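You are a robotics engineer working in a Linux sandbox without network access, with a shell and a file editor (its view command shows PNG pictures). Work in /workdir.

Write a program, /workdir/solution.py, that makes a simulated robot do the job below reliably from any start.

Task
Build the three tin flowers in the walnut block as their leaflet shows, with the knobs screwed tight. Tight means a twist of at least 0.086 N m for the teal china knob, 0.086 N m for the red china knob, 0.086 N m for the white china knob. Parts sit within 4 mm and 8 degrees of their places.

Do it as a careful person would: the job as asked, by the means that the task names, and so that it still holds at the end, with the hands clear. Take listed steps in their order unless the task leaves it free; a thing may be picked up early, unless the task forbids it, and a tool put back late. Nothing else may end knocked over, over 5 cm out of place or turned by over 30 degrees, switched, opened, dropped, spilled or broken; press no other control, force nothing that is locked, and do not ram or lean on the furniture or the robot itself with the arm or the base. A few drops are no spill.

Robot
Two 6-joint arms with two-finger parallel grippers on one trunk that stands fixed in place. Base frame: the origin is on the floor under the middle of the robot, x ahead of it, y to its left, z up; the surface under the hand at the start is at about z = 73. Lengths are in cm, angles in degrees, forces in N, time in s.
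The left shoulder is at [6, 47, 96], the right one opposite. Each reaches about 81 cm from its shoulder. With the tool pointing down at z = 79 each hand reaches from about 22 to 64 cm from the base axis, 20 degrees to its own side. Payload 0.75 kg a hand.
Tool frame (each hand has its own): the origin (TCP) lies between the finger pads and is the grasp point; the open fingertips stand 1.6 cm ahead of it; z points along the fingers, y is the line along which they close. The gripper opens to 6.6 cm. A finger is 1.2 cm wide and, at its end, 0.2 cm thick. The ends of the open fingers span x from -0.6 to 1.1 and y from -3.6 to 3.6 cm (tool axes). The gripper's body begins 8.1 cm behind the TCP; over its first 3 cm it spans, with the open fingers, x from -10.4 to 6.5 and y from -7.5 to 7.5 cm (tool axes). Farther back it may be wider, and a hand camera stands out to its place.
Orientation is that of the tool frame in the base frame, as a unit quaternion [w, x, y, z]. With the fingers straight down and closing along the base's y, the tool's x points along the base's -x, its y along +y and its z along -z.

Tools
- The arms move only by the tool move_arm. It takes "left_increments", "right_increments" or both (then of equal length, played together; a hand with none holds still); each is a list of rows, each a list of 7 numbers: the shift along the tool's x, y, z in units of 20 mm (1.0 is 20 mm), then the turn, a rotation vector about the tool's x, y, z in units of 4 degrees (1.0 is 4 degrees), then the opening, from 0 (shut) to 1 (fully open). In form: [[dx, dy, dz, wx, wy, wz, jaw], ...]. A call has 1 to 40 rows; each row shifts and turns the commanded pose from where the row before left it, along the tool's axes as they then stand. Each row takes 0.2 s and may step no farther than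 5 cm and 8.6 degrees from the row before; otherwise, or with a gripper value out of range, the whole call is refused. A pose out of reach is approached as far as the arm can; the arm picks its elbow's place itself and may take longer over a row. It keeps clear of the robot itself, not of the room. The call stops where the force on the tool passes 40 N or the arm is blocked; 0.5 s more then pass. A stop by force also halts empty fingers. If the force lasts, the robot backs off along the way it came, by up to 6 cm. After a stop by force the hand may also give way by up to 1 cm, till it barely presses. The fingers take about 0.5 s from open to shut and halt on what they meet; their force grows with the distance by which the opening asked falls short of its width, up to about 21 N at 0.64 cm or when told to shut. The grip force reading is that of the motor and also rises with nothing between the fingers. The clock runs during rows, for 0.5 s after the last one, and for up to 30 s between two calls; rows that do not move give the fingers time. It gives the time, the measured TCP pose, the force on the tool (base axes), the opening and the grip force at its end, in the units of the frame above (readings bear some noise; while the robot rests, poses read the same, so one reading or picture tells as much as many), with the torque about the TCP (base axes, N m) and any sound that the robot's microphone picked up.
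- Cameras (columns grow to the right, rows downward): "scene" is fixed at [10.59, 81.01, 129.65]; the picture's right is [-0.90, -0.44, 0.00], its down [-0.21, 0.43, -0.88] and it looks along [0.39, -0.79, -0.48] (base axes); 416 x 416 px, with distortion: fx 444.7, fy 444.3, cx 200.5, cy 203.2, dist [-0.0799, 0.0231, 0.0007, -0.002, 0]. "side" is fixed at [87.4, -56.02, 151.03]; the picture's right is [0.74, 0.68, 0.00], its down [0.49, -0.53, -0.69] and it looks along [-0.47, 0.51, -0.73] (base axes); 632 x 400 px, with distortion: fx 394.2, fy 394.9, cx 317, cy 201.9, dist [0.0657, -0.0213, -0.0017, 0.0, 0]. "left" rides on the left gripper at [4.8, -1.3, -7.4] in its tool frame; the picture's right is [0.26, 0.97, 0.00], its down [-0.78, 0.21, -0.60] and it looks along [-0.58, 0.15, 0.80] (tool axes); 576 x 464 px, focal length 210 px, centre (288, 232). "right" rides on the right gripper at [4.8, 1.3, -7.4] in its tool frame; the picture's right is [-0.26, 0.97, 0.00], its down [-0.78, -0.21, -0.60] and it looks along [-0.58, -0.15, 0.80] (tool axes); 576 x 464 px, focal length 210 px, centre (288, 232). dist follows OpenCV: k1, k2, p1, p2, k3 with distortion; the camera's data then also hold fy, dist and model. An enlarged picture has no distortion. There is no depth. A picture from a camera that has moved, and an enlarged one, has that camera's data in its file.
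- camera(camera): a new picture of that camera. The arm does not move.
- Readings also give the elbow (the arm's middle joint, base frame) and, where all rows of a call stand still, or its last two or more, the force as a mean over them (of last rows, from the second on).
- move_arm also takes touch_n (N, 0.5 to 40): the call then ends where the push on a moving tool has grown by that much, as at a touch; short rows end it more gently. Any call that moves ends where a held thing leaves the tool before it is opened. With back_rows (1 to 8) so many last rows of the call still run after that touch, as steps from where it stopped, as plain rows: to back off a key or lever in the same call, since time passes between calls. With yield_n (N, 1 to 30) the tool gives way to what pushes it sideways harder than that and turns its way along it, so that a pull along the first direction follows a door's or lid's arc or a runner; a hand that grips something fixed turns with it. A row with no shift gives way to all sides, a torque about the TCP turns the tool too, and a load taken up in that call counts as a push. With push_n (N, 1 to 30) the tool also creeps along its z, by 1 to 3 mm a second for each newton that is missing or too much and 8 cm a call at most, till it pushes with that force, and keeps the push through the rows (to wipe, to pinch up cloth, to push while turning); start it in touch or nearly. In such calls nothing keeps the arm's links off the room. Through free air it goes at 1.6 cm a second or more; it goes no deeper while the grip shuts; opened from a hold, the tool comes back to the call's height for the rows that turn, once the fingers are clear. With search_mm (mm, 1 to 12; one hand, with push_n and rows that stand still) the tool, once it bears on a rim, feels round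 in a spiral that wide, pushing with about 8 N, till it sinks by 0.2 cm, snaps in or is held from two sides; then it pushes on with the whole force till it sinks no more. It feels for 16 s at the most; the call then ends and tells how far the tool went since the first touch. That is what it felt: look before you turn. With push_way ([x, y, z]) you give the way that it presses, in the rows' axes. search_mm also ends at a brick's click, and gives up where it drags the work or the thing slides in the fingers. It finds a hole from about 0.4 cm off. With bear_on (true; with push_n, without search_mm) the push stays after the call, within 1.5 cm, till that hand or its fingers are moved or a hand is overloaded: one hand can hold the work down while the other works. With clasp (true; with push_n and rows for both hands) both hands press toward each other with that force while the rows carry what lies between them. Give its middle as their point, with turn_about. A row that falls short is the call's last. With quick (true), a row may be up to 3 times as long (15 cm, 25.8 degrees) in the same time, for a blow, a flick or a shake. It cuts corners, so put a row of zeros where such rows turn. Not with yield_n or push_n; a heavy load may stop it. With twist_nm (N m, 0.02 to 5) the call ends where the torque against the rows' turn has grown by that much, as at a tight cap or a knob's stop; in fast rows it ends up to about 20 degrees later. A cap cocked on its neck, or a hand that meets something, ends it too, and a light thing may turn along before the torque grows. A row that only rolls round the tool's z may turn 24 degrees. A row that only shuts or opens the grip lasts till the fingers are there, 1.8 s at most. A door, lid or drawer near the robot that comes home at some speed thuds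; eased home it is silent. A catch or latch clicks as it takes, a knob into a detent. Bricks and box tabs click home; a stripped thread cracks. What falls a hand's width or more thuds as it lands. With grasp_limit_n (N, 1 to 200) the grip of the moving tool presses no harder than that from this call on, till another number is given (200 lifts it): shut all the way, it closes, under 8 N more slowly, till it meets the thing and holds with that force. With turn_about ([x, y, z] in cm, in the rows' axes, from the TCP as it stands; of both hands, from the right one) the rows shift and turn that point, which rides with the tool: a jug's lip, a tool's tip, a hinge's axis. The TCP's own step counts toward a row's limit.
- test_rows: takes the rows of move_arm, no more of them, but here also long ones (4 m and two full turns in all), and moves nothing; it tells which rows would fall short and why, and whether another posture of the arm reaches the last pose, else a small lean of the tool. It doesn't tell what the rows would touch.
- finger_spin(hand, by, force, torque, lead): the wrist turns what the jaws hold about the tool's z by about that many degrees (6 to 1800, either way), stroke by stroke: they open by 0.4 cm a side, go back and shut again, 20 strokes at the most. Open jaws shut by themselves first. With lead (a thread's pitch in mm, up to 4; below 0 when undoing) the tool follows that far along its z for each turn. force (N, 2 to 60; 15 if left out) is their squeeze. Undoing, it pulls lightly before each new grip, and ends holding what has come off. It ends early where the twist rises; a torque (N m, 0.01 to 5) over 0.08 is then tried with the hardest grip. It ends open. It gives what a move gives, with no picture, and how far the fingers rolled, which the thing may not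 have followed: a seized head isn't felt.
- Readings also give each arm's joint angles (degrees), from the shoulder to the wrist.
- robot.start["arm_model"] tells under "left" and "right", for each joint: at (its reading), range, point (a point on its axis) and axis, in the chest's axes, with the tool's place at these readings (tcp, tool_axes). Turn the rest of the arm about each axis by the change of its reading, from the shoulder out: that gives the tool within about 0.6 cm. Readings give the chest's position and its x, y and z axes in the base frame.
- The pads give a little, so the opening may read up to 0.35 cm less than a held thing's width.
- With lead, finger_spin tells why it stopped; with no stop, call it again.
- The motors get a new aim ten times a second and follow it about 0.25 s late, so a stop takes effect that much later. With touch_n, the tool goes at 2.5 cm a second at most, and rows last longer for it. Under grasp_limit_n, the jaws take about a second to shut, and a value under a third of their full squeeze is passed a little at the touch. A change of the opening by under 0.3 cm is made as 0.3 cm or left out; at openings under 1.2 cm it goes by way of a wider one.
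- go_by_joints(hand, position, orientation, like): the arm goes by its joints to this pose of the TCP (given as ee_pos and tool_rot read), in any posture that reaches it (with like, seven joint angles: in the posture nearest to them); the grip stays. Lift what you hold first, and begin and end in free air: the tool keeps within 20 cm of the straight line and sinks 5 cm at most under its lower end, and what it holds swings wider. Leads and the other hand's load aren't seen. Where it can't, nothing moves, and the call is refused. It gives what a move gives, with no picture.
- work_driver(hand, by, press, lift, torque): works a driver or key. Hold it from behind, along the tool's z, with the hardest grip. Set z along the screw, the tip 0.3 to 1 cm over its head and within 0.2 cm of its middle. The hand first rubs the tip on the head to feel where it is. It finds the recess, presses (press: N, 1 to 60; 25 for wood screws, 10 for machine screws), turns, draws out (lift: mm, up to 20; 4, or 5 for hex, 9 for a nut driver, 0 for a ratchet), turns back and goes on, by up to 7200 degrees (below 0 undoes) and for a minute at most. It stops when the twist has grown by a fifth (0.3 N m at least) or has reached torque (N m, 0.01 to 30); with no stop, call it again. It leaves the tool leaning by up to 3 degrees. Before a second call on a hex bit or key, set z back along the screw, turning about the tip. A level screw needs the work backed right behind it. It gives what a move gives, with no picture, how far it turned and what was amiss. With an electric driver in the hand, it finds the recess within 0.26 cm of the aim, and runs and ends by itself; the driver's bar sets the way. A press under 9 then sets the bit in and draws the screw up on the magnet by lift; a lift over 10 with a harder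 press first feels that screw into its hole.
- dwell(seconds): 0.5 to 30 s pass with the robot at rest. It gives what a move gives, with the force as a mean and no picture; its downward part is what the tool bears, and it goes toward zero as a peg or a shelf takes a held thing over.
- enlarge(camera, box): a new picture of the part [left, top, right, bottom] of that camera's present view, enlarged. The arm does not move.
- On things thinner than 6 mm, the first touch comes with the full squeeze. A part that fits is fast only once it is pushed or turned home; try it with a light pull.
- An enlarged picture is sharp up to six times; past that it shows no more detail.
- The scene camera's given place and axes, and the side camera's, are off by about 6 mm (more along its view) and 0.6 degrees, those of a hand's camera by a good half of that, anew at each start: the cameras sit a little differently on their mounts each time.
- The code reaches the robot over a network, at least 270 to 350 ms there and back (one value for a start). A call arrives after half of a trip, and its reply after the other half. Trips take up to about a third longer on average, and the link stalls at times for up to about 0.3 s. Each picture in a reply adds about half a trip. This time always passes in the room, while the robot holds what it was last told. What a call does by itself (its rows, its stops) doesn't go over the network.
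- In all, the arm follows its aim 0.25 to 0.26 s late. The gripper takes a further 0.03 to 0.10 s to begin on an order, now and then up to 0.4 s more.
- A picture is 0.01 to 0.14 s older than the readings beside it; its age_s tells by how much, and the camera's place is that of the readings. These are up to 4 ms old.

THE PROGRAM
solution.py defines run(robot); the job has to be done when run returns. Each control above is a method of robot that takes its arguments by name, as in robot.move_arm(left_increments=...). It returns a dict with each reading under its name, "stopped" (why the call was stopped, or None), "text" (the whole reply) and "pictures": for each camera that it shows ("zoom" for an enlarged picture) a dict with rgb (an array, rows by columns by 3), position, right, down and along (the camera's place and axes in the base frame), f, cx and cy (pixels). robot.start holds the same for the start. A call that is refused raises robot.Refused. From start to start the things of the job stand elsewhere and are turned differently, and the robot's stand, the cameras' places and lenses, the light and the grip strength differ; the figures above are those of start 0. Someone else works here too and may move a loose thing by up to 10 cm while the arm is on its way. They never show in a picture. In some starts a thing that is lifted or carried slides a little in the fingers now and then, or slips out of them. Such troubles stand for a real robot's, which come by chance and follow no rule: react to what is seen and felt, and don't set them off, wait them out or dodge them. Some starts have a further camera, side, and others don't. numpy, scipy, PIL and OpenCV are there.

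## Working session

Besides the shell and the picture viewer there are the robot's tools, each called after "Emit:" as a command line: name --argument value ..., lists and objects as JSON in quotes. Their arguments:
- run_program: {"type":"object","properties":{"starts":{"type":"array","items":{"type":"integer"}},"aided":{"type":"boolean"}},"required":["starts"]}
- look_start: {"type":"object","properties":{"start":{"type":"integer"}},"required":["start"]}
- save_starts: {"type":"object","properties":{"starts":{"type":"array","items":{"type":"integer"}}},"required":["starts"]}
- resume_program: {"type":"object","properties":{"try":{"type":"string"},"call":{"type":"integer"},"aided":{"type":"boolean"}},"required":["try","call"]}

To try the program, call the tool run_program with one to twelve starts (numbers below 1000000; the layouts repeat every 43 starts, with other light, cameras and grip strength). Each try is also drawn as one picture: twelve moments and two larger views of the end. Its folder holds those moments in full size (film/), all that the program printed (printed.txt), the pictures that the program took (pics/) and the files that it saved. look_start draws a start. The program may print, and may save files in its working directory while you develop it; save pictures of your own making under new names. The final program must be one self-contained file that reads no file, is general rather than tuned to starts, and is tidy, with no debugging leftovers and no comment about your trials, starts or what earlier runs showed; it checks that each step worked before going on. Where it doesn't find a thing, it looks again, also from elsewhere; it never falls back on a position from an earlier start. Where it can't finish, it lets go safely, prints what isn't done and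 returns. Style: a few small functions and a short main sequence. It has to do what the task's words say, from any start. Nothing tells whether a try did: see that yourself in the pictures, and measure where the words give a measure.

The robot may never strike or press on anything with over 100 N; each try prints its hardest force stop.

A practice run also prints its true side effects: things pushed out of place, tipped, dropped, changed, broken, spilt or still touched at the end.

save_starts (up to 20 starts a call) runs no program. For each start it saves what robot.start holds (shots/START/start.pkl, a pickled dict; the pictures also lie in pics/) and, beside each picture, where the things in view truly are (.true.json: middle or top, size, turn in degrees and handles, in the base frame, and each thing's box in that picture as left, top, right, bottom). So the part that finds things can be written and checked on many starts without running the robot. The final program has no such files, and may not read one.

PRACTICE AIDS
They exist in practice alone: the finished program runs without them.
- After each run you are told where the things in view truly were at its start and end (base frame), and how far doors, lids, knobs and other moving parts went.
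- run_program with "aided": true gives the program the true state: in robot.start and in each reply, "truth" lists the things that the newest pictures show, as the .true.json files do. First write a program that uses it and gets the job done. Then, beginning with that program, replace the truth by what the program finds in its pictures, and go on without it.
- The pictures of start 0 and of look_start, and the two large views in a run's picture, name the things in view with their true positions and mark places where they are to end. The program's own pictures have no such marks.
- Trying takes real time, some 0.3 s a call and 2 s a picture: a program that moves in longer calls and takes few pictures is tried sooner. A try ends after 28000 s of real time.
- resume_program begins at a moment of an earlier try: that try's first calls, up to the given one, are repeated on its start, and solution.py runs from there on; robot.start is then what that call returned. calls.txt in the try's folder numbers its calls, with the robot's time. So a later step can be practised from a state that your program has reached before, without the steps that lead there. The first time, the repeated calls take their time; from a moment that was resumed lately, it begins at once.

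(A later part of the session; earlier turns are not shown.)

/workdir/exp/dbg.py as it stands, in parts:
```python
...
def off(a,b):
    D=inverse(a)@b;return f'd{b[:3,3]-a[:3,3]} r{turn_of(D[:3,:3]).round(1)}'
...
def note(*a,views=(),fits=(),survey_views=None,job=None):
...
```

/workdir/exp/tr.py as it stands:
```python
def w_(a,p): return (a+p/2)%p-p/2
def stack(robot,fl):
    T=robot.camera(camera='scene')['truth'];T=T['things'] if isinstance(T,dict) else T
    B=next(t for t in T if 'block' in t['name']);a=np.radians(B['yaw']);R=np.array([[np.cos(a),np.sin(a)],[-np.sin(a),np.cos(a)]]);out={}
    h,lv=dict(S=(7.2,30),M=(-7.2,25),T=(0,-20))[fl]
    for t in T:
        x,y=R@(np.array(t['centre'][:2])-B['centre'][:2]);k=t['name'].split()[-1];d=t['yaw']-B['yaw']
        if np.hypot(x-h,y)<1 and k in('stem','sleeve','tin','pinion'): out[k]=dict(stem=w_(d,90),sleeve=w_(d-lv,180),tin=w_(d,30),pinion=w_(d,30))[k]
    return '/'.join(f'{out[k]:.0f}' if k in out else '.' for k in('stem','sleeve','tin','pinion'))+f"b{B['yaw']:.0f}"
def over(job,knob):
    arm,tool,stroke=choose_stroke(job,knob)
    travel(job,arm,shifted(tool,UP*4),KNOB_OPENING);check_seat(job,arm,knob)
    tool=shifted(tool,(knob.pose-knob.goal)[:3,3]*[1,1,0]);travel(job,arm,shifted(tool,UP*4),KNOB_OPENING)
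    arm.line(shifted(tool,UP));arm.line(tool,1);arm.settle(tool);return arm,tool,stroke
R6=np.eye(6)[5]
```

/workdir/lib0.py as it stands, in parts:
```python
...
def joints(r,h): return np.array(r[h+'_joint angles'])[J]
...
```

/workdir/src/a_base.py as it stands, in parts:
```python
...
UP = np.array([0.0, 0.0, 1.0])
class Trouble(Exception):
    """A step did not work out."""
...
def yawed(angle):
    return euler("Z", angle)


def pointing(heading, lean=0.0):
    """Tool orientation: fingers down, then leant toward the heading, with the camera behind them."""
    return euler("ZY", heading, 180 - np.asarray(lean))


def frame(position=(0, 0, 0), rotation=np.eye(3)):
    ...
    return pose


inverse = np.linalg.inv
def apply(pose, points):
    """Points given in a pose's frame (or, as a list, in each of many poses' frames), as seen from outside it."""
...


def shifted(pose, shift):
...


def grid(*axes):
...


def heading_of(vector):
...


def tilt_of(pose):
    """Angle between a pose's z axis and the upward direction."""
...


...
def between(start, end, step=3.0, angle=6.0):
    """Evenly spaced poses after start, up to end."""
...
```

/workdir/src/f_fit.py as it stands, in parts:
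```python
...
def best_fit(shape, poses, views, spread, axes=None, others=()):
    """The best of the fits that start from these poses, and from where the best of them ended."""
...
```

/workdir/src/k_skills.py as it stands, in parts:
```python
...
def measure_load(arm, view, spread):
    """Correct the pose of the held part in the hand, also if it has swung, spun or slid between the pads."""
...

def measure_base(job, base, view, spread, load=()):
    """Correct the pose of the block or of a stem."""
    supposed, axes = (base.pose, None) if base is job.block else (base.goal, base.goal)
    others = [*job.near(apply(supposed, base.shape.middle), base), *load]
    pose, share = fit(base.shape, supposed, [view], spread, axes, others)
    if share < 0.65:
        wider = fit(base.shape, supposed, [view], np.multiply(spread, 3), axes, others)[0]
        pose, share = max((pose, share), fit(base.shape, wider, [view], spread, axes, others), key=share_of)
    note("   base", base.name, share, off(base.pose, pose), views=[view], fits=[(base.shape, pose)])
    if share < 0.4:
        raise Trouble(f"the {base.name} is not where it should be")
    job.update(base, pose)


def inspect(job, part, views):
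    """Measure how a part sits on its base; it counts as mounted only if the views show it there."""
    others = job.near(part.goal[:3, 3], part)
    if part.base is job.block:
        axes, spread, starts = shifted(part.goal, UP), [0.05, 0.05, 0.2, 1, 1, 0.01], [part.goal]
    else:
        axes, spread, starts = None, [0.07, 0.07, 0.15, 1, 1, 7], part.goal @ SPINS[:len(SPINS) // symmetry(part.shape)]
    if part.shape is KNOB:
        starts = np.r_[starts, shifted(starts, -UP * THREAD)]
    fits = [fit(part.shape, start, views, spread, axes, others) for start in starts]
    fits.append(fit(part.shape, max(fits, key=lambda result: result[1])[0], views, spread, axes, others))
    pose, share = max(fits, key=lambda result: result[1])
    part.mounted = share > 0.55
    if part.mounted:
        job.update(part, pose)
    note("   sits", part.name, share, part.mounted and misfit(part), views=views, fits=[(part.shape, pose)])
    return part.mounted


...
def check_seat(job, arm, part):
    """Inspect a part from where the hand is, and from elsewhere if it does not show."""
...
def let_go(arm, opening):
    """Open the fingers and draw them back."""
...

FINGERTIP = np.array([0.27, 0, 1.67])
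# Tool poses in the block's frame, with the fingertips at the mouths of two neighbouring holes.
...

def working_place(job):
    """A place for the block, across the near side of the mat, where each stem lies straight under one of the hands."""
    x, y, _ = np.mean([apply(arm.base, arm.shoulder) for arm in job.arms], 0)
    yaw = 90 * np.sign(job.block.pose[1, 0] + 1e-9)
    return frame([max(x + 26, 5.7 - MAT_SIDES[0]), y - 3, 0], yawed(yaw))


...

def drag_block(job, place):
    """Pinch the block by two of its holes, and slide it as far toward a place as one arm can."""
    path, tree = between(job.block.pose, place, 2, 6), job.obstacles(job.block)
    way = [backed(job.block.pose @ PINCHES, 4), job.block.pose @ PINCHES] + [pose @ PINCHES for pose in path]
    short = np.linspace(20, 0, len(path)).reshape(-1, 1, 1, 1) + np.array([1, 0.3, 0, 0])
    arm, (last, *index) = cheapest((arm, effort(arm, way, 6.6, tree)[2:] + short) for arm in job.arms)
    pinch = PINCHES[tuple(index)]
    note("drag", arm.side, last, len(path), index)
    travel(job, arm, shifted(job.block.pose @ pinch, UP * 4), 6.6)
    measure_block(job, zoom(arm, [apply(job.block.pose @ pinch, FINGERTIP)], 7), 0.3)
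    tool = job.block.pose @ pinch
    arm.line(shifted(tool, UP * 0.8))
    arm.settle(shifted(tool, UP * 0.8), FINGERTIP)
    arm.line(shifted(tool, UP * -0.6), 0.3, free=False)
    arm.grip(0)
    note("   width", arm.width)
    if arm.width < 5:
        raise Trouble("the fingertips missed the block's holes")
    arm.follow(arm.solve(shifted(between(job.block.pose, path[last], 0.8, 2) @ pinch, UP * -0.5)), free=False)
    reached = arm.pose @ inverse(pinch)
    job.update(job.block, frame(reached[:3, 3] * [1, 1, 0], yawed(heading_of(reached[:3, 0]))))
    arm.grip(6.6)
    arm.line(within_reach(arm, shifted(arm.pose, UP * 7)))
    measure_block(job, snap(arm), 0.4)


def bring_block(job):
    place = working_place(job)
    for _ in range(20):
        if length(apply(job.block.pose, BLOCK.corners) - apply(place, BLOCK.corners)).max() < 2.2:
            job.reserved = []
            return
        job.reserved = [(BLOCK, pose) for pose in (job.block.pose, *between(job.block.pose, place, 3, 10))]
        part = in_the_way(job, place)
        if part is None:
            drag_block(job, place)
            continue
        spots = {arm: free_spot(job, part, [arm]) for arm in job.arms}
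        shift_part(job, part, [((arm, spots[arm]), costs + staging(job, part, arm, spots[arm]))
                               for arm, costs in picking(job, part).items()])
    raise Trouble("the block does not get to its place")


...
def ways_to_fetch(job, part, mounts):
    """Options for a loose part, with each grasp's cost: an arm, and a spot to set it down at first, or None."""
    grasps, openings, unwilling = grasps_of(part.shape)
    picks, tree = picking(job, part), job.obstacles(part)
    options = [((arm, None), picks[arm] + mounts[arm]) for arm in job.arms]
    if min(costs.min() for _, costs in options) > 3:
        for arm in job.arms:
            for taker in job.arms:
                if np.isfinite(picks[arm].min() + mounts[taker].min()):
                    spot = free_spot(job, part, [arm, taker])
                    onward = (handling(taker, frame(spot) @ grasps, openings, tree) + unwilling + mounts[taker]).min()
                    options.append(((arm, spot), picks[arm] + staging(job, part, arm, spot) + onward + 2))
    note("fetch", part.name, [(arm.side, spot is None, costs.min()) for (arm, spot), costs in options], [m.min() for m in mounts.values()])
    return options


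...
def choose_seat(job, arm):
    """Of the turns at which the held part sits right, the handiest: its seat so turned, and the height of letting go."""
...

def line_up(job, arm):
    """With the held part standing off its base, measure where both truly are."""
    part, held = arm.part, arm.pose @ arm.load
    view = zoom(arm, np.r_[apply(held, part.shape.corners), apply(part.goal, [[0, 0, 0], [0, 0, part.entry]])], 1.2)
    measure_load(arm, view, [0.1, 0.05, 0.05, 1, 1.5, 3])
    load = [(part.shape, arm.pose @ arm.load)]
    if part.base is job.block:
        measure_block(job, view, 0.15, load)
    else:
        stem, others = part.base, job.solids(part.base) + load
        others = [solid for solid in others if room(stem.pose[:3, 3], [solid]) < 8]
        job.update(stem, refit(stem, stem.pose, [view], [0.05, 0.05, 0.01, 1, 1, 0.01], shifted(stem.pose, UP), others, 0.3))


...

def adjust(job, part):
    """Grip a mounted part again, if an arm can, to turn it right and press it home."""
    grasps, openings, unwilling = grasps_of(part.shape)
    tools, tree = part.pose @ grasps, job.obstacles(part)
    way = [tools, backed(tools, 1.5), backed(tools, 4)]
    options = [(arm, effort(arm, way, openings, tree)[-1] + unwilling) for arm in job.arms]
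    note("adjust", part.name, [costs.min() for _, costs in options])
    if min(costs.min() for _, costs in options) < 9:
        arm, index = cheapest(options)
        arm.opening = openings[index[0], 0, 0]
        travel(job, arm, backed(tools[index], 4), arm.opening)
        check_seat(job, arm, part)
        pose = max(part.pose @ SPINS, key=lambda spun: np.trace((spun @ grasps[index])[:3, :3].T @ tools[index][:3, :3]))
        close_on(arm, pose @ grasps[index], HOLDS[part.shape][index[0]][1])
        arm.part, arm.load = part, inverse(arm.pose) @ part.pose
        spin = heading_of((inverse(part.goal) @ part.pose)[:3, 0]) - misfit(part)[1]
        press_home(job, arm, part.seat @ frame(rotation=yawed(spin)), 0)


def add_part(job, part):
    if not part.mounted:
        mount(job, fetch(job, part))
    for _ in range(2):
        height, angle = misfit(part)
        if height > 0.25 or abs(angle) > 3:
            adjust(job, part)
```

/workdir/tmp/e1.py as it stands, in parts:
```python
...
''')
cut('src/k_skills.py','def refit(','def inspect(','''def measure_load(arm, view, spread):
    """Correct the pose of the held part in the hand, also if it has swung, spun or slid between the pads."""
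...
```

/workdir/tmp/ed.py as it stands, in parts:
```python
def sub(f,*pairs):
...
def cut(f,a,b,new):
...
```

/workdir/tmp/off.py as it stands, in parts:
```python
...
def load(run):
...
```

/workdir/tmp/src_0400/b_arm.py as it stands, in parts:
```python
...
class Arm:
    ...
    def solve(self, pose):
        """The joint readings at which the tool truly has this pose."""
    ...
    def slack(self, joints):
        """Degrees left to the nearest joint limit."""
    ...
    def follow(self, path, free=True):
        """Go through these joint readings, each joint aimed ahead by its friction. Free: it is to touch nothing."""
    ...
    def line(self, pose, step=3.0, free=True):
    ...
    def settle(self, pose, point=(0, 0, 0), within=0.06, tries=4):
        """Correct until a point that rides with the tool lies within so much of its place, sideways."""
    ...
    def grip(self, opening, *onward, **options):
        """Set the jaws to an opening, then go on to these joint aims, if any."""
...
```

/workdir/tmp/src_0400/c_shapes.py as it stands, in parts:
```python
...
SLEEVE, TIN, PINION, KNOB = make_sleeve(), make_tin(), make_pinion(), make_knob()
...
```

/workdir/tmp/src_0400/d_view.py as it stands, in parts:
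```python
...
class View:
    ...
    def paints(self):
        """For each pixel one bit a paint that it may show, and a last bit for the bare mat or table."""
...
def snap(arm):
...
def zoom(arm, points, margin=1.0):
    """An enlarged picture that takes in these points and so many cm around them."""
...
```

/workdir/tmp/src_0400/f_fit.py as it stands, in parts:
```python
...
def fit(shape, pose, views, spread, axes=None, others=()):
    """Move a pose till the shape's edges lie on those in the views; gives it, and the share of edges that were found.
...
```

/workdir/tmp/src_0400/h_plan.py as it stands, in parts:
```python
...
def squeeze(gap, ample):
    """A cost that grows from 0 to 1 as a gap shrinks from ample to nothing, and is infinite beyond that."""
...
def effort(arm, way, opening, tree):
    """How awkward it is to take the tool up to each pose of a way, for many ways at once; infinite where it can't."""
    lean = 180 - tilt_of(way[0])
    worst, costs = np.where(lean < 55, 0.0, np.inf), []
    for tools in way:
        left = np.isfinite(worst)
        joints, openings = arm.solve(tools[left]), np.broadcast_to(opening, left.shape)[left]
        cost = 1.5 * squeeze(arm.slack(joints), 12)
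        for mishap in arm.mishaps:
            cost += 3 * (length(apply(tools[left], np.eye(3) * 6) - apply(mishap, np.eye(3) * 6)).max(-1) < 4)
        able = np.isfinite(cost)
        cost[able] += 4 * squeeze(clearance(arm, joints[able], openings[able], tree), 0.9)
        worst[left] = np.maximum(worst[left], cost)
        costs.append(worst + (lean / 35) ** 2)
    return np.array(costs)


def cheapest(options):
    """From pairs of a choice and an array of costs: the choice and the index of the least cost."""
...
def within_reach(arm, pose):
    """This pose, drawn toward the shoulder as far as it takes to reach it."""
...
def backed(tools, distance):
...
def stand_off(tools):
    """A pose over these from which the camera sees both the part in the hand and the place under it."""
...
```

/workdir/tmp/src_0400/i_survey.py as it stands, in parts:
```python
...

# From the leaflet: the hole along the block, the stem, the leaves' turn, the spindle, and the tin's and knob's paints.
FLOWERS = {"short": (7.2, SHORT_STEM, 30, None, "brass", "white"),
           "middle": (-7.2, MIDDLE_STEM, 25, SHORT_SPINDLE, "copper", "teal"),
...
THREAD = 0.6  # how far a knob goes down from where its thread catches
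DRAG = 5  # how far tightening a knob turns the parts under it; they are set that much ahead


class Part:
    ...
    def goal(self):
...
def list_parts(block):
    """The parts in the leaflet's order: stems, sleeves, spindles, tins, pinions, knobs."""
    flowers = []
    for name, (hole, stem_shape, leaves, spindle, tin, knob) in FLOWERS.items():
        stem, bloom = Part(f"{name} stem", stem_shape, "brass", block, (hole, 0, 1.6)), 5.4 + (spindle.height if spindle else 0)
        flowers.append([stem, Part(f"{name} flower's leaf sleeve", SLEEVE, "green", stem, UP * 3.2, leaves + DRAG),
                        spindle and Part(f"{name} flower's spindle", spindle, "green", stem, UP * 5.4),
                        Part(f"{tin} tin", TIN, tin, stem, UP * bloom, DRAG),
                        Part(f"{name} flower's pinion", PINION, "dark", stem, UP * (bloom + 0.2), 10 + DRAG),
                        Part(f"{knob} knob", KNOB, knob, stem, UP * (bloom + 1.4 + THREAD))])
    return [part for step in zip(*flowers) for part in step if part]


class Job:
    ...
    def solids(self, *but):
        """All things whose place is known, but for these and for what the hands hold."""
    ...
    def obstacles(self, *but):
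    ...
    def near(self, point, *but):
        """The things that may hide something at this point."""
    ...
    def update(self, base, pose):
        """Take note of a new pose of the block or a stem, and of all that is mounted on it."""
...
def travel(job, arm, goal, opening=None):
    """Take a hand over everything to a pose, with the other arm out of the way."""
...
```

```bash
cd /workdir/tmp; cat en.py; python en.py $(cd ../runs; ls -d 027_*) | cut -c1-170 | tail -70
```

```text
import re,sys,glob,numpy as np,collections
rows=[]
for run in sys.argv[1:]:
    L=open(f'/workdir/runs/{run}/log.txt').read().split('\n');k=0
    for i,l in enumerate(L):
        m=re.search(r'pick (.*) (left|right) \[.*tilt (\S+) lean (\S+)',l)
        if m: name,arm,tilt,lean=m[1].split()[-1],m[2],float(m[3]),float(m[4]);full=m[1];k=0
        m=re.search(r'seat (\S+) release (\S+) heading (\S+)',l)
        if m: cost,hd=float(m[1]),float(m[3])
        if ' engage ' in l:
            ok=' home ' in L[i+1];k+=1
            v=[np.array(x.split(),float) for x in re.findall(r'\[([-\d. ]+)\]',l)[1:3]]
            rows.append((run,full,name,arm,tilt,lean,cost,hd,k,ok,v,L[i-2],L[i-1],L[i+1]))
c=collections.defaultdict(lambda:[0,0])
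for r in rows:
    if r[8]==1:
        for key in(r[2],'lean>=22' if abs(r[5])>=22 else 'lean<22','cost>1' if r[6]>1 else 'cost<1',r[3]): c[key][0]+=1;c[key][1]+=not r[9]
print(dict(c))
for r in rows:
    if not r[9] or r[8]>1: print(r[0][4:],r[1][:24],r[3],r[5],r[6],r[7],'#',r[8],r[9],r[10][0],r[10][1],'|',re.sub(r'.*? (\d\.\d\d d)',r'\1',r[11])[:50],'|',re.sub(r'.*? (\d\.\d\d d)',r'\1',r[12])[:50])
ok=np.array([np.r_[r[10][0],r[10][1]] for r in rows if r[9]]);print(np.percentile(np.hypot(ok[:,3],ok[:,4]),[50,75,90,97]),np.percentile(ok[:,5],[3,10,50,90,97]),np.percentile(ok[:,2],[3,10,50,90,97]))
{'stem': [30, 6], 'lean<22': [141, 16], 'cost<1': [118, 16], 'left': [73, 12], 'sleeve': [31, 4], 'lean>=22': [22, 5], 'cost>1': [45, 5], 'spindle': [19, 2], 'right': [90
start0 tall stem left -7.5 0.04 -179.36 # 1 False [0.07 0.12 0.51] [ 0.15 -0.11 -0.19] | 0.70 d[ 0.02 -0.02 -0.01] r[-0.  -0.1 -0.5]  #28 | 0.89 d[ 0.01  0.02 -0.  ] r[-0
start0 tall stem left -7.5 0.04 -179.36 # 2 True [-0.02  0.01  0.45] [-0.07  0.07 -1.2 ] | 0.70 d[-0.06  0.03  0.  ] r[0.  0.3 1.2]  #30 | 0.87 d[-0.01  0.01 -0.  ] r[-0.
start0 middle flower's spindle left -52.5 2.23 89.6 # 1 False [ 0.01 -0.    0.31] [ 0.06 -0.37 -0.15] | 0.90 d[ 0.    0.08 -0.09] r[-0.2 -0.2 -0. ]  #52 | 0.77 d[-0.01  0
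start0 middle flower's spindle left -52.5 2.23 89.6 # 2 False [0.   0.   0.48] [ 0.11 -0.25 -0.02] | 0.56 d[ 0.   -0.06  0.08] r[ 0.2 -0.6 -0.4]  #54 | 0.75 d[-0.01 -0.  
start0 middle flower's spindle left -52.5 2.23 89.6 # 3 True [ 0.03 -0.03  0.54] [ 0.07 -0.07 -0.66] | 0.50 d[ 0.04 -0.04  0.06] r[ 0.4 -1.5 -1. ]  #56 | 0.75 d[-0. -0. -
start12 tall flower's leaf sleev left 52.5 2.21 -0.19 # 1 False [ 0.   -0.06  0.55] [ 0.26 -0.3  -0.02] | 0.73 d[-0.02  0.01 -0.04] r[-0.1  0.3 -0.3]  #41 | 0.85 d[-0.  0
start12 tall flower's leaf sleev left 52.5 2.21 -0.19 # 2 False [ 0.03 -0.02  0.5 ] [ 0.28 -0.25  0.01] | 0.73 d[0.01 0.03 0.03] r[-0.2 -0.1  0.1]  #43 | 0.86 d[-0.    0.
start12 tall flower's leaf sleev left 52.5 2.21 -0.19 # 3 False [ 0.01 -0.03  0.64] [ 0.28 -0.23 -0.01] | 0.73 d[-0.    0.01 -0.01] r[-0.2  0.2 -0.3]  #45 | 0.86 d[-0.  0
start12 tall flower's leaf sleev left 52.5 2.21 -0.19 # 4 False [-0.04  0.02  0.47] [ 0.23 -0.27  0.  ] | 0.74 d[ 0.02 -0.02  0.01] r[-0.2  0.3 -0.5]  #47 | 0.84 d[ 0.   
start14 tall stem left 0.0 0.15 -178.22 # 1 False [-0.07 -0.2   1.07] [ 0.32 -0.09 -0.03] | 0.78 d[-0.02  0.02 -0.01] r[-0.2 -0.2  0.5]  #25 | 0.88 d[ 0.02 -0.01 -0.  ] r
start14 tall stem left 0.0 0.15 -178.22 # 2 True [ 0.05 -0.01  0.66] [-0.06  0.11 -1.42] | 0.78 d[-0.16  0.02  0.01] r[-0.2 -0.5 -0.2]  #27 | 0.87 d[-0.02 -0.02  0.  ] r[
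start14 copper tin right -7.5 0.05 -83.68 # 1 False [0.   0.09 0.78] [0.11 0.45 0.09] | 0.81 d[ 0.11  0.03 -0.02] r[ 0.3  0.1 -6.7]  #64 | 0.83 d[-0.  0.  0.] r[-0.1  0.6
start14 copper tin right -7.5 0.05 -83.68 # 2 True [-0.04 -0.    0.68] [-0.07 -0.06 -0.71] | 0.82 d[-0.02  0.01 -0.01] r[-0.2 -0.2 -0.4]  #66 | 0.75 d[ 0. -0.  0.] r[ 0. 
start19 tall stem left -7.5 0.05 60.88 # 1 False [0.05 0.02 0.59] [ 0.14 -0.21  0.09] | 0.71 d[ 0.04 -0.02 -0.01] r[ 0.1 -0.  -0. ]  #24 | 0.88 d[-0.03 -0.03 -0.  ] r[-0.
start19 tall stem left -7.5 0.05 60.88 # 2 True [-0.05  0.04  0.54] [-0.07  0.11 -0.9 ] | 0.73 d[-0.07  0.15  0.  ] r[-0.3  0.6  0.1]  #26 | 0.86 d[0.01 0.02 0.  ] r[-0. 
start19 teal knob right -7.5 0.07 -59.14 # 1 False [-0.03 -0.01  0.48] [-0.11  0.11 -0.22] | 0.84 d[-0.03 -0.05 -0.01] r[-0.  -0.   0.3]  #98 | 0.75 d[ 0.  0. -0.] r[ 0.1
start19 teal knob right -7.5 0.03 -149.41 # 1 False [-0.01 -0.02  0.35] [ 0.15  0.2  -0.03] | 0.78 d[-0.03 -0.03 -0.01] r[-0.   0.  -0.2]  #108 | 0.38 d[ 0. -0. -0.] r[-0
start19 teal knob right -7.5 0.03 -149.41 # 2 False [-0.01  0.01  0.28] [-0.03 -0.02 -0.03] | 0.79 d[-0.03 -0.01  0.01] r[-0.1 -0.2 -0.1]  #110 | 0.39 d[-0. -0. -0.] r[-0
start19 teal knob right -7.5 0.03 -149.41 # 3 False [ 0.   -0.01  0.36] [ 0.13  0.27 -0.04] | 0.78 d[0.   0.03 0.  ] r[-0.   0.  -0.1]  #112 | 0.36 d[ 0. -0. -0.] r[-0.2 
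start19 teal knob right -7.5 0.03 -149.41 # 4 False [0.01 0.02 0.36] [ 0.1   0.24 -0.06] | 0.75 d[ 0.02  0.01 -0.01] r[-0.   0.1 -0. ]  #114 | 0.42 d[ 0. -0.  0.] r[ 0.1 
start2 tall stem left 0.0 0.13 178.92 # 1 False [-0.03  0.12  0.54] [ 0.07 -0.22 -0.1 ] | 0.74 d[-0.16 -0.19  0.02] r[ 0.4 -0.5  2.6]  #22 | 0.87 d[ 0.04  0.01 -0.  ] r[0
start2 tall stem left 0.0 0.13 178.92 # 2 True [-0.01 -0.    0.65] [ 0.05 -0.11 -0.74] | 0.77 d[-0.08  0.09  0.01] r[-0.4 -0.1  1.8]  #24 | 0.87 d[-0.03  0.01 -0.  ] r[ 0
start2 tall flower's leaf sleev left -7.5 2.53 60.59 # 1 False [ 0.01 -0.    0.67] [ 0.09 -0.19 -0.26] | 0.76 d[ 0.   -0.03 -0.  ] r[-0.1  0.1  0.1]  #39 | 0.75 d[-0.   -
start2 tall flower's leaf sleev left -7.5 2.53 60.59 # 2 True [0.03 0.03 0.6 ] [ 0.05  0.04 -0.45] | 0.77 d[0.01 0.01 0.  ] r[-0.   0.  -0.1]  #41 | 0.75 d[-0.01  0.01  0
start2 copper tin right -7.5 0.16 170.32 # 1 False [-0.   -0.03  0.56] [-0.    0.   -0.41] | 0.87 d[-0.07  0.17  0.  ] r[0.4 0.1 0.1]  #61 | 0.81 d[ 0.  0. -0.] r[ 0.1  0
start2 copper tin right -7.5 0.16 170.32 # 2 True [ 0.   -0.11  0.29] [-0.    0.   -0.97] | 0.84 d[-0.    0.03  0.07] r[-0.3  0.6 -0.1]  #63 | 0.80 d[ 0.  0. -0.] r[-0.  
start20 middle flower's spindle left -22.5 0.44 149.61 # 1 False [-0.08  0.01  0.53] [-0.08 -0.09 -0.37] | 0.84 d[0.03 0.03 0.02] r[-0.3  0.3  0.4]  #47 | 0.69 d[0.02 0.0
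start20 middle flower's spindle left -22.5 0.44 149.61 # 2 True [-0.02 -0.05  0.7 ] [-0.11  0.24 -1.16] | 0.85 d[-0.03  0.03  0.  ] r[-0.2 -0.2 -0.1]  #49 | 0.71 d[ 0.01 
start4 short stem left -15.0 0.35 133.64 # 1 False [ 0.06 -0.11  0.8 ] [ 0.13 -0.18 -0.13] | 0.74 d[-0.07  0.06 -0.  ] r[-0.5 -0.1 -0.9]  #16 | 0.81 d[-0.05  0.04 -0.  ] 
start4 short stem left -15.0 0.35 133.64 # 2 True [0.02 0.02 0.68] [-0.02 -0.01 -0.9 ] | 0.79 d[-0.09  0.12 -0.01] r[-1.3 -1.1  0.3]  #18 | 0.78 d[ 0.02  0.02 -0.  ] r[0.
start6 tall flower's pinion right -22.5 3.17 -165.39 # 1 False [0.03 0.02 0.5 ] [ 0.15  0.13 -0.18] | 0.44 d[-0.04  0.06 -0.02] r[-1.5 -1.1  0.1]  #96 | 0.78 d[ 0. -0. -0
start6 tall flower's pinion right -22.5 3.17 -165.39 # 2 False [0.04 0.01 0.35] [ 0.02  0.03 -0.38] | 0.45 d[ 0.03 -0.02  0.  ] r[-0.  -0.  -0.1]  #98 | 0.77 d[-0.  0. -0
start6 red knob right 22.5 0.43 60.79 # 1 False [-0.08 -0.1   0.6 ] [ 0.08  0.12 -0.1 ] | 0.81 d[0.05 0.06 0.07] r[-0.2  0.1  0.1]  #123 | 0.71 d[ 0.  0. -0.] r[-0.   0.3
start6 red knob right 22.5 0.43 60.79 # 2 True [-0.02  0.05  0.44] [-0.02  0.03 -0.62] | 0.85 d[-0.05 -0.1  -0.05] r[ 0.1  0.1 -0.1]  #125 | 0.70 d[ 0. -0. -0.] r[ 0. -0.
start8 middle flower's leaf sle left 7.5 0.05 -59.86 # 1 False [0.02 0.01 0.53] [ 0.15 -0.12 -0.34] | 0.80 d[0.02 0.01 0.  ] r[-0.   0.1 -0. ]  #35 | 0.65 d[ 0.08  0.03 -
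start8 middle flower's leaf sle left 7.5 0.05 -59.86 # 2 True [0.   0.04 0.44] [ 0.08 -0.05 -0.69] | 0.78 d[-0.03 -0.   -0.03] r[-0.2  0.3  0. ]  #37 | 0.67 d[ 0. -0.  0.
start8 middle flower's pinion right 15.0 1.95 105.15 # 1 False [-0.05  0.    0.55] [ 0.09  0.07 -0.16] | 0.75 d[0.06 0.07 0.05] r[-0.2  0.1  0.2]  #81 | 0.82 d[ 0. -0. -0
start8 middle flower's pinion right 15.0 1.95 105.15 # 2 False [-0.04  0.01  0.72] [ 0.02  0.09 -0.27] | 0.75 d[-0.01 -0.09 -0.05] r[ 0.  -0.1 -0.2]  #83 | 0.81 d[ 0. -0.
start8 middle flower's pinion right 15.0 1.95 105.15 # 3 True [0.01 0.04 0.71] [ 0.   -0.05 -0.7 ] | 0.75 d[0.03 0.08 0.01] r[-0.2  0.   0.1]  #85 | 0.83 d[ 0. -0.  0.] r
start9 tall stem left -7.5 0.04 75.56 # 1 False [ 0.11 -0.14  0.58] [ 0.2  -0.53 -0.06] | 0.72 d[ 0.06  0.04 -0.01] r[ 0.2  0.2 -0.4]  #28 | 0.84 d[-0.06  0.02 -0.  ] r[ 
start9 tall stem left -7.5 0.04 75.56 # 2 True [0.   0.02 0.38] [ 0.05 -0.   -0.98] | 0.73 d[ 0.03  0.2  -0.  ] r[ 0.1  0.9 -0.4]  #30 | 0.85 d[ 0.01  0.01 -0.  ] r[ 0. -
start9 middle flower's leaf sle left 7.5 0.05 -59.07 # 1 False [-0.03  0.04  0.42] [ 0.15 -0.24  0.01] | 0.81 d[ 0.05 -0.09  0.02] r[-0.1  0.2 -0.1]  #42 | 0.66 d[ 0.02  
start9 middle flower's leaf sle left 7.5 0.05 -59.07 # 2 True [-0.05 -0.02  0.65] [ 0.11 -0.17 -0.63] | 0.81 d[-0.07  0.12 -0.04] r[-0.1 -0.   0. ]  #44 | 0.67 d[ 0.02  0
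start9 copper tin right -7.5 0.24 -174.34 # 1 False [-0.1  -0.21  0.11] [0.12 0.21 0.2 ] | 0.83 d[0.03 0.   0.01] r[ 0.  -0.1 -0.1]  #69 | 0.73 d[-0. -0.  0.] r[-0.7 -0. 
start9 copper tin right -7.5 0.24 -174.34 # 2 False [-0.04 -0.07  0.25] [ 0.04  0.14 -0.11] | 0.83 d[-0.01 -0.06  0.01] r[ 0.   0.2 -0. ]  #71 | 0.72 d[-0. -0. -0.] r[-0.
start9 copper tin right -7.5 0.24 -174.34 # 3 True [0.06 0.02 0.79] [-0.06 -0.16 -0.99] | 0.83 d[-0.02  0.    0.01] r[-0.  -0.1 -0. ]  #73 | 0.70 d[ 0. -0.  0.] r[ 0.2 -0
start9 white knob right 0.0 0.0 -59.67 # 1 False [ 0.05 -0.01  0.36] [ 0.21  0.22 -0.16] | 0.75 d[ 0.1   0.02 -0.02] r[-0.   0.   0.2]  #98 | 0.79 d[0. 0. 0.] r[ 0.  -0.3
start9 white knob right 0.0 0.0 -59.67 # 2 True [-0.02 -0.01  0.37] [ 0.08  0.11 -0.54] | 0.81 d[ 0.03 -0.03  0.01] r[0.2 0.  0.1]  #100 | 0.81 d[ 0. -0.  0.] r[-0.   0.3
[0.09219544 0.13038405 0.18617169 0.21505553] [-1.2052 -1.002  -0.75   -0.49   -0.4074] [0.2744 0.36   0.5    0.68   0.7604]
```

```bash
cd /workdir/tmp; python tr2.py $(cd ../runs; ls -d 027_*) | cut -c1-170; grep -A14 "stroke white" ../runs/027_start4/log.txt | cut -c1-150; cat ../exp/k5.py
```

```text
027_start0 
027_start10 
027_start12 Sr 0/6/6/5 > 1/0/-1/-3 | Ml 0/4/4/5 > 1/1/0/3 | Tr 0/5/5/6 > 0/2/2/3
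027_start14 Sr 0/5/5/6 > -2/-6/-7/-6 | Ml 0/6/5/6 > 0/4/3/5 | Tr 0/6/5/7 > 0/0/-4/-4
027_start19 Sr 0/5/5/5 > 0/-5/-6/-6
027_start2 Sr 0/4/4/5 > -1/-10/-11/-12 | Ml 0/6/6/8 > 0/1/0/3 | Tr 0/8/5/5 > 1/2/-10/-8
027_start20 Sl 0/3/4/5 > 0/-2/-2/-2 | Mr 0/4/5/6 > 1/2/-2/-3 | Tr 0/5/11/3 > 0/-7/-2/14
027_start4 Sr 0/7/5/6 > -4/-10/-14/-12 | Ml 0/3/11/6 > -1/0/7/2 | Tr 0/5/6/6 > 1/-2/-2/-2
027_start6 Sr 0/4/5/5 > -3/-7/-7/-7 | Ml 0/4/4/5 > 3/4/3/4 | Tr 0/6/5/6 > -3/-2/-3/-4
027_start7 
027_start8 Sr 1/4/6/7 > -3/-10/-9/-8 | Ml -1/5/5/5 > 3/6/6/7 | Tr 0/4/5/6 > -2/-1/0/1
027_start9 Sr 0/5/5/6 > 2/4/4/5 | Ml 0/5/5/6 > 0/4/3/3 | Tr 0/5/5/6 > 2/-1/1/1
[679] stroke white knob right 120 [60.] (inf 2.67) 
[682]    sits white knob 0.92 (0.02 0)  #97
[687]    turn 0 0 59.40 0.08 2.49 [-0.1   0.03 -0.02] () 
[689]    turn 1 0 59.24 0.05 2.49 [-0.06  0.02 -0.08] () 
[691]    turn 2 0 59.13 0.07 2.46 [-0.11  0.02 -0.13] () 
[693]    turn 3 0 59.17 0.11 2.46 [-0.12 -0.01 -0.17] () 
[695]    turn 4 0 59.05 0.11 2.49 [-0.17 -0.03 -0.13] () 
[697]    turn 5 0 59.19 0.10 2.46 [-0.2  -0.02 -0.11] () 
[699]    turn 6 0 59.59 0.04 2.46 [-0.19  0.03 -0.06] () 
[701]    turn 7 0 59.46 0.00 2.49 [-0.18  0.   -0.04] () 
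[703]    turn 8 0 59.28 0.13 2.46 [-0.14 -0.04 -0.05] () 
[705]    turn 9 0 59.02 0.09 2.46 [-0.11  0.01 -0.03] () 
[707]    turn 10 0 59.40 0.09 2.49 [-0.14 -0.01 -0.01] () 
[709]    turn 11 0 59.37 0.10 2.46 [-0.07 -0.01 -0.03] () 
[711]    turn 12 0 59.55 -0.02 2.49 [-0.17  0.02 -0.01] () 
def run(robot):
    robot=Counting(robot);job=restore(robot,'027_start4',659);white,teal,red=job.parts[-3:]
    add_part(job,white);arm,tool,stroke=over(job,white);S=lambda:stack(robot,'S');print('begin',S(),stack(robot,'T'))
    def at(shift=(0,0,0)):
        t=shifted(tool,shift);arm.grip(KNOB_OPENING);arm.line(shifted(t,UP*.8));arm.line(t,1);arm.settle(t);return arm.aim.copy()
    def rep(name,k): print(name,k,S(),arm.pose[:3,3]-tool[:3,3],arm.reply[arm.side+'_force'],flush=True)
    def plain(start,n,a,b,op=KNOB_OPENING):
        for k in range(n): arm.grip(op,start+R6*a);arm.grip(0,start+R6*b)
    start=at();plain(start,6,0,60);rep('pre',0)
    def down(d): return arm.solve(shifted(tool,-UP*d))-arm.solve(tool)
    def slow(start,n,a,b):
        s=np.sign(b-a)
        for k in range(n): arm.grip(KNOB_OPENING,start+R6*a);arm.grip(0,*[start+R6*(a+s*x) for x in(0,0,1,2,3,4,6,8,12,54,57,59,60)])
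    def press(start,n,a,b):
        v=down(.4);v+=np.sign(v)*arm.FRICTION*[0,1,1,0,1,0]
        for k in range(n): arm.grip(KNOB_OPENING,start+R6*a);arm.grip(0,start+R6*a,start+R6*a+v,start+R6*a+v,start+R6*b+v,start+R6*b+v,start+R6*b)
    for name,f,sh in(('slow',slow,(0,0,0)),('press',press,(0,0,0)),('x-',plain,(-.2,0,0)),('y+',plain,(0,.2,0))):
        start=at(sh);f(start,20,0,60);rep(name,'fwd');f(start,20,60,0);rep(name,'back')
    start=at()
    for b in (90,120,150):
        plain(start,3,0,b,3.0);rep('long',b);print(stack(robot,'T'),arm.joints[5]-start[5])
    let_go(arm,KNOB_OPENING);print(S())
```

```bash
cd /workdir; ls runs/027_start4 | grep -v "^v[0-9]\|^job"; for r in 2 4 6 8 9 12 14 20; do echo $r; grep -E "turn [0-9]+ [12] " runs/027_start$r/log.txt | cut -c1-60; done; tail -5 runs/027_start4/printed.txt | cut -c1-600
```

```text
calls.txt
film
film.png
log.txt
pics
printed.txt
solution.py
survey0138.pkl
survey0659.pkl
truth.pkl
2
[877]    turn 37 1 16.18 -0.05 2.45 [0.07 0.1  0.21] () 
[879]    turn 38 2 3.83 -0.08 2.42 [0.05 0.08 0.19] () 
[938]    turn 14 1 101.19 -0.02 2.42 [-0.03 -0.    0.13] () 
[940]    turn 15 2 4.20 -0.01 2.45 [-0.   -0.    0.06] () 
[1000]    turn 14 1 102.04 -0.02 2.45 [0.06 0.01 0.35] () 
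[1002]    turn 15 2 8.21 0.02 2.45 [0.05 0.01 0.37] () 
4
[761]    turn 37 1 15.75 0.06 2.44 [-0.03 -0.06  0.07] () 
[763]    turn 38 2 13.02 0.01 2.44 [ 0.05 -0.08  0.09] () 
[823]    turn 14 1 98.44 0.00 2.44 [0.   0.03 0.23] () 
[825]    turn 15 2 9.18 0.01 2.44 [ 0.03 -0.02  0.2 ] () 
[886]    turn 14 1 103.33 -0.05 2.49 [-0.02  0.08  0.12] () 
[888]    turn 15 2 7.21 -0.04 2.46 [-0.07 -0.06 -0.13] () 
6
[1039]    turn 36 1 55.20 -0.04 2.46 [0.02 0.06 0.14] () 
[1041]    turn 37 2 15.70 -0.04 2.46 [0.05 0.07 0.07] () 
[1102]    turn 14 1 101.18 -0.10 2.46 [ 0.05 -0.03  0.11] ()
[1104]    turn 15 2 14.93 -0.03 2.46 [ 0.04 -0.03  0.09] () 
[1174]    turn 14 1 103.53 -0.04 2.46 [-0.05  0.02  0.19] ()
[1176]    turn 15 2 18.86 -0.01 2.46 [-0.06 -0.02  0.19] () 
8
[794]    turn 36 1 56.81 -0.04 2.46 [0.1  0.02 0.15] () 
[796]    turn 37 2 13.89 -0.08 2.46 [0.07 0.1  0.16] () 
[858]    turn 14 1 107.74 -0.02 2.46 [ 0.08 -0.21  0.09] () 
[860]    turn 15 2 7.29 -0.01 2.48 [ 0.04 -0.02 -0.17] () 
[924]    turn 14 1 106.67 -0.08 2.48 [-0.03  0.01  0.07] () 
[926]    turn 15 2 16.79 -0.08 2.46 [-0.02 -0.05  0.13] () 
9
[697]    turn 36 1 50.03 -0.02 2.44 [0.17 0.08 0.34] () 
[699]    turn 37 2 10.86 0.03 2.44 [0.13 0.1  0.27] () 
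[762]    turn 14 1 101.67 -0.05 2.44 [ 0.05 -0.06  0.11] () 
[764]    turn 15 2 10.09 -0.04 2.44 [ 0.07 -0.02  0.12] () 
[825]    turn 14 1 102.54 -0.03 2.44 [-0.1   0.07  0.28] () 
[827]    turn 15 2 5.65 -0.02 2.44 [-0.04 -0.02  0.26] () 
12
[765]    turn 36 1 57.63 0.09 2.45 [ 0.05 -0.01  0.25] () 
[767]    turn 37 2 6.31 0.01 2.42 [0.1  0.05 0.23] () 
[831]    turn 14 1 101.55 -0.05 2.42 [0.04 0.03 0.11] () 
[833]    turn 15 2 9.02 -0.07 2.42 [0.08 0.01 0.08] () 
[900]    turn 14 1 91.51 -0.06 2.45 [ 0.19 -0.01  0.33] () 
[902]    turn 15 2 9.66 -0.03 2.42 [ 0.05 -0.03  0.11] () 
14
[752]    turn 36 1 55.95 -0.10 2.44 [0.09 0.06 0.23] () 
[754]    turn 37 2 10.30 -0.01 2.44 [0.03 0.03 0.19] () 
[815]    turn 14 1 97.61 0.00 2.44 [-0.08 -0.08  0.07] () 
[817]    turn 15 2 7.48 -0.09 2.44 [-0.02 -0.1  -0.03] () 
[880]    turn 14 1 96.31 -0.01 2.46 [0.11 0.04 0.08] () 
[882]    turn 15 2 6.03 0.01 2.46 [ 0.05 -0.01 -0.13] () 
20
[754]    turn 0 1 11.32 -0.05 2.46 [0.03 0.01 0.03] () 
[756]    turn 1 2 9.26 -0.03 2.43 [0.04 0.02 0.05] () 
[814]    turn 14 1 111.17 -0.02 2.43 [0.07 0.06 0.17] () 
[816]    turn 15 2 7.09 0.00 2.46 [0.05 0.02 0.05] () 
[876]    turn 14 1 106.28 -0.01 2.46 [0.07 0.12 0.26] () 
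[878]    turn 15 2 6.37 -0.05 2.46 [-0.1   0.02  0.05] () 
Trouble: no arm gets there without touching something
all done
```

```bash
cd /workdir/tmp; cat > e2.py <<'EOF'
from ed import *
sub('src/k_skills.py','''    supposed, axes = (base.pose, None) if base is job.block else (base.goal, base.goal)
    others = [*job.near(apply(supposed, base.shape.middle), base), *load]
    pose, share = fit(base.shape, supposed, [view], spread, axes, others)
    if share < 0.65:
        wider = fit(base.shape, supposed, [view], np.multiply(spread, 3), axes, others)[0]
        pose, share = max((pose, share), fit(base.shape, wider, [view], spread, axes, others), key=share_of)
''','''    if base is job.block:
        supposed, spread, others = base.pose, [slack, slack, 0.01, 0.01, 0.01, 5 * slack], [*job.solids(base), *load]
    else:
        supposed, spread, others = base.goal, [slack, slack, 0.01, 0.2, 0.2, 0.01], [*job.near(base.goal[:3, 3], base), *load]
    pose, share = fit(base.shape, supposed, [view], spread, others=others)
    if share < 0.65:
        wider = fit(base.shape, supposed, [view], np.multiply(spread, 3), others=others)[0]
        pose, share = max((pose, share), fit(base.shape, wider, [view], spread, others=others), key=share_of)
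''','def measure_base(job, base, view, spread, load=()):\n    """Correct the pose of the block or of a stem."""',
'def measure_base(job, base, view, slack, load=()):\n    """Correct the pose of the block or of a stem, which may be off by about this slack."""',
'    if share < 0.4:\n        raise Trouble(f"the {base','    if share < 0.47:\n        raise Trouble(f"the {base',
'''        axes, spread, starts = shifted(part.goal, UP), [0.05, 0.05, 0.2, 1, 1, 0.01], [part.goal]
    else:
        axes, spread, starts = None, [0.07''','''        spread, starts = [0.07, 0.07, 0.2, 0.3, 0.3, 0.01], [part.goal]
    else:
        spread, starts = [0.07''',
'''    fits = [fit(part.shape, start, views, spread, axes, others) for start in starts]
    fits.append(fit(part.shape, max(fits, key=lambda result: result[1])[0], views, spread, axes, others))
    pose, share = max(fits, key=lambda result: result[1])
''','''    pose, share = best_fit(part.shape, starts, views, spread, others=others)
''')
cut('src/k_skills.py','FINGERTIP =','def working_place','''FINGERTIP = np.array([0.63, 0, 1.67])
# Tool poses in the block's frame, with the fingertips at the mouths of two neighbouring holes.
PINCHES = frame(grid([-3.6, 3.6], [0], [3.8]), pointing(np.array([[-90], [90]]), np.array([20, 30, 40]))) @ frame(-FINGERTIP)


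''')
cut('src/k_skills.py','def drag_block','def bring_block','''def pinch_holes(arm, tool):
    """Press the fingertips into two holes of the block and shut them; True if they have a hold."""
    arm.line(shifted(tool, UP * 0.8))
    arm.settle(shifted(tool, UP * 0.8), FINGERTIP)
    arm.line(shifted(tool, UP * -1.1), 0.3, free=False)
    note("   pinch", apply(arm.pose, FINGERTIP) - apply(tool, FINGERTIP), arm.reply[arm.side + "_force"])
    if apply(arm.pose, FINGERTIP)[2] < apply(tool, FINGERTIP)[2] - 0.1:
        arm.grip(0)
    note("   width", arm.width, apply(arm.pose, FINGERTIP) - apply(tool, FINGERTIP))
    return 5 < arm.width < 6.3


def drag_block(job, place):
    """Pinch the block by two of its holes, and slide it as far toward a place as one arm can."""
    path, tree = between(job.block.pose, place, 2, 6), job.obstacles(job.block)
    way = [backed(job.block.pose @ PINCHES, 4), job.block.pose @ PINCHES] + [pose @ PINCHES for pose in path]
    short = np.linspace(20, 0, len(path)).reshape(-1, 1, 1, 1) + np.array([0.8, 0, 0])
    arm, (last, *index) = cheapest((arm, effort(arm, way, 6.6, tree)[2:] + short) for arm in job.arms)
    pinch = PINCHES[tuple(index)]
    note("drag", arm.side, last, len(path), index)
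    travel(job, arm, shifted(job.block.pose @ pinch, UP * 4), 6.6)
    measure_base(job, job.block, zoom(arm, [apply(job.block.pose @ pinch, FINGERTIP)], 7), 0.3)
    if pinch_holes(arm, job.block.pose @ pinch):
        try:
            arm.follow(arm.solve(shifted(between(job.block.pose, path[last], 0.8, 2) @ pinch, UP * -1.1)), free=False)
        except Trouble as trouble:
            print("The block was let go early:", trouble)
        reached = arm.pose @ inverse(pinch)
        note("   dragged", off(path[last], reached), arm.width, arm.reply[arm.side + "_force"])
        job.update(job.block, frame(reached[:3, 3] * [1, 1, 0], yawed(heading_of(reached[:3, 0]))))
    else:
        arm.mishaps.append(arm.pose)
    arm.grip(6.6)
    arm.line(within_reach(arm, shifted(arm.pose, UP * 7)))
    measure_base(job, job.block, snap(arm), 0.4)


''')
sub('src/k_skills.py','for _, costs in options) > 3:','for _, costs in options) > 2.5:','+ onward + 2))','+ onward + 1.5))')
cut('src/k_skills.py','def line_up','def adjust','''def over_seat(arm, seat, height):
    """The tool pose at which the held part is at a height over its seat."""
    return arm.part.base.pose @ seat @ frame(UP * height) @ inverse(arm.load)


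def line_up(job, arm):
    """With the held part standing off its base, measure where both truly are; True if the part is upright."""
    part, held = arm.part, arm.pose @ arm.load
    view = zoom(arm, np.r_[apply(held, part.shape.corners), apply(part.goal, [[0, 0, 0], [0, 0, part.entry]])], 1.2)
    measure_load(arm, view, [0.1, 0.05, 0.05, 1, 1.5, 3])
    held = arm.pose @ arm.load
    measure_base(job, part.base, view, 0.15, [(part.shape, held)])
    return tilt_of(held) < 7


def lifts_flower(job, arm, rise):
    """Whether the flower has risen with the held knob, as it does once the thread has caught."""
    tin = next(part for part in job.parts if part.base is arm.part.base and part.shape is TIN)
    views, others = [zoom(arm, apply(tin.pose, TIN.corners), 2)], [(KNOB, arm.pose @ arm.load)]
    stayed, risen = (fit(TIN, shifted(tin.pose, UP * z), views, [0.15, 0.15, 0.15, 2, 2, 4], others=others) for z in (0, rise))
    note("   lifts?", rise, stayed[1], risen[1], off(tin.pose, stayed[0]), off(tin.pose, risen[0]), views=views, fits=[(TIN, max(stayed, risen, key=share_of)[0])])
    return max(stayed, risen, key=share_of)[0][2, 3] > tin.pose[2, 3] + rise / 2


def engage(job, arm, seat):
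    """Bring the held part over its base and press it on lightly; True if it went on, else it is lifted off."""
    part, foot = arm.part, arm.load[:3, 3]
    tool = over_seat(arm, seat, part.entry)
    arm.line(shifted(tool, UP * 1.5))
    arm.line(shifted(tool, UP * 0.5))
    arm.settle(shifted(tool, UP * 0.5), foot)
    above = apply(arm.pose, foot) - apply(tool, foot)
    for depth in (0.8, 1.2):
        arm.line(shifted(tool, UP * -depth), 0.3, free=False)
        sunk = (apply(tool, foot) - apply(arm.pose, foot))[2]
        note("   engage", above, apply(arm.pose, foot) - apply(tool, foot), arm.reply[arm.side + "_force"], arm.width)
        if sunk > min(0.62 * depth, 0.75 * part.entry):
            return True
        if sunk < 0.25:
            break
    pressed = arm.pose
    arm.line(shifted(pressed, UP * 1.2))
    if part.shape is KNOB and lifts_flower(job, arm, (arm.pose - pressed)[2, 3]):
        return True
    arm.mishaps.append(tool)
    arm.line(shifted(tool, UP * 2))
    return False


def press_home(job, arm, seat, height):
    """Lead the held part down to a height over its seat, let go, and check that it is there."""
    part, tool = arm.part, over_seat(arm, seat, height - 0.1)
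    arm.line(tool, 0.6, free=False)
    note("   home", apply(arm.pose, arm.load[:3, 3]) - apply(tool, arm.load[:3, 3]), arm.reply[arm.side + "_force"], arm.width, arm.joints)
    part.pose, part.mounted = part.goal, True
    let_go(arm, arm.opening)
    check_seat(job, arm, part)


def mount(job, arm):
    """Lead the held part into its hole or over its stem."""
    for _ in range(5):
        seat, height = choose_seat(job, arm)
        travel(job, arm, stand_off(over_seat(arm, seat, arm.part.entry)))
        if line_up(job, arm) and engage(job, arm, seat):
            return press_home(job, arm, seat, height)
    raise Trouble(f"the {arm.part.name} does not go on")


''')
sub('src/k_skills.py','height > 0.25 or','height > 0.35 or')
sub('src/h_plan.py','cost = 1.5 * squeeze(arm.slack(joints), 12)\n','cost = 1.5 * squeeze(arm.slack(joints), 12) + 2 * squeeze(joints[:, 2] - arm.LIMITS[0, 2], 25)\n',
 'cost += 3 * (length','cost += 1.2 * (length')
sub('src/i_survey.py','''# From the leaflet: the hole along the block, the stem, the leaves' turn, the spindle, and the tin's and knob's paints.
''','''# From the leaflet: the hole along the block, the stem, the leaves' turn, the spindle, and the tin's and knob's paints.
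''','''DRAG = 5  # how far tightening a knob turns the parts under it; they are set that much ahead
''','''DRAG = {"short": 8, "middle": 3, "tall": 6}  # how far screwing turns the parts under a knob; they are set so much ahead
''','leaves + DRAG)','leaves + DRAG[name])','UP * bloom, DRAG)','UP * bloom, DRAG[name])','10 + DRAG)','10 + DRAG[name])')
EOF
python e2.py; sed -n 1,60p tr.py; cat ../exp/tr.py
```

```text
import pickle,sys,numpy as np
def truths(run):
    f=open(f'/workdir/runs/{run}/truth.pkl','rb');out=[]
    while 1:
        try: n,T=pickle.load(f);out.append((n,T['things'] if isinstance(T,dict) else T))
        except EOFError: return out
def w(a,p): return (a+p/2)%p-p/2
def stack(T,B):
    a=np.radians(B['yaw']);R=np.array([[np.cos(a),np.sin(a)],[-np.sin(a),np.cos(a)]]);out={}
    for t in T:
        x,y=R@(np.array(t['centre'][:2])-B['centre'][:2])
        for nm,h,lv in(('S',7.2,30),('M',-7.2,25),('T',0,-20)):
            if np.hypot(x-h,y)<1 and t is not B and 'block' not in t['name']:
                k=t['name'].split()[-1];d=t['yaw']-B['yaw']
                if k in('stem','sleeve','tin','pinion'): out[nm+k[:3]]=dict(stem=w(d,90),sleeve=w(d-lv,180),tin=w(d,30),pinion=w(d,30))[k]
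    return out
if __name__=='__main__':
    fl=sys.argv[1]
    for run in sys.argv[2:]:
        print(run);B=None;last=None;st={}
        for n,T in truths(run):
            B=next((t for t in T if 'block' in t['name']),B)
            if B is None: continue
            st.update({k:v for k,v in stack(T,B).items() if k[0]==fl})
            s=' '.join(f'{st[fl+k]:3.0f}' if fl+k in st else '  .' for k in('ste','sle','tin','pin'))
            if s!=last: print(f'[{n}]',s,end=' |');last=s
        print()
def w_(a,p): return (a+p/2)%p-p/2
def stack(robot,fl):
    T=robot.camera(camera='scene')['truth'];T=T['things'] if isinstance(T,dict) else T
    B=next(t for t in T if 'block' in t['name']);a=np.radians(B['yaw']);R=np.array([[np.cos(a),np.sin(a)],[-np.sin(a),np.cos(a)]]);out={}
    h,lv=dict(S=(7.2,30),M=(-7.2,25),T=(0,-20))[fl]
    for t in T:
        x,y=R@(np.array(t['centre'][:2])-B['centre'][:2]);k=t['name'].split()[-1];d=t['yaw']-B['yaw']
        if np.hypot(x-h,y)<1 and k in('stem','sleeve','tin','pinion'): out[k]=dict(stem=w_(d,90),sleeve=w_(d-lv,180),tin=w_(d,30),pinion=w_(d,30))[k]
    return '/'.join(f'{out[k]:.0f}' if k in out else '.' for k in('stem','sleeve','tin','pinion'))+f"b{B['yaw']:.0f}"
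def over(job,knob):
    arm,tool,stroke=choose_stroke(job,knob)
    travel(job,arm,shifted(tool,UP*4),KNOB_OPENING);check_seat(job,arm,knob)
    tool=shifted(tool,(knob.pose-knob.goal)[:3,3]*[1,1,0]);travel(job,arm,shifted(tool,UP*4),KNOB_OPENING)
    arm.line(shifted(tool,UP));arm.line(tool,1);arm.settle(tool);return arm,tool,stroke
R6=np.eye(6)[5]
```

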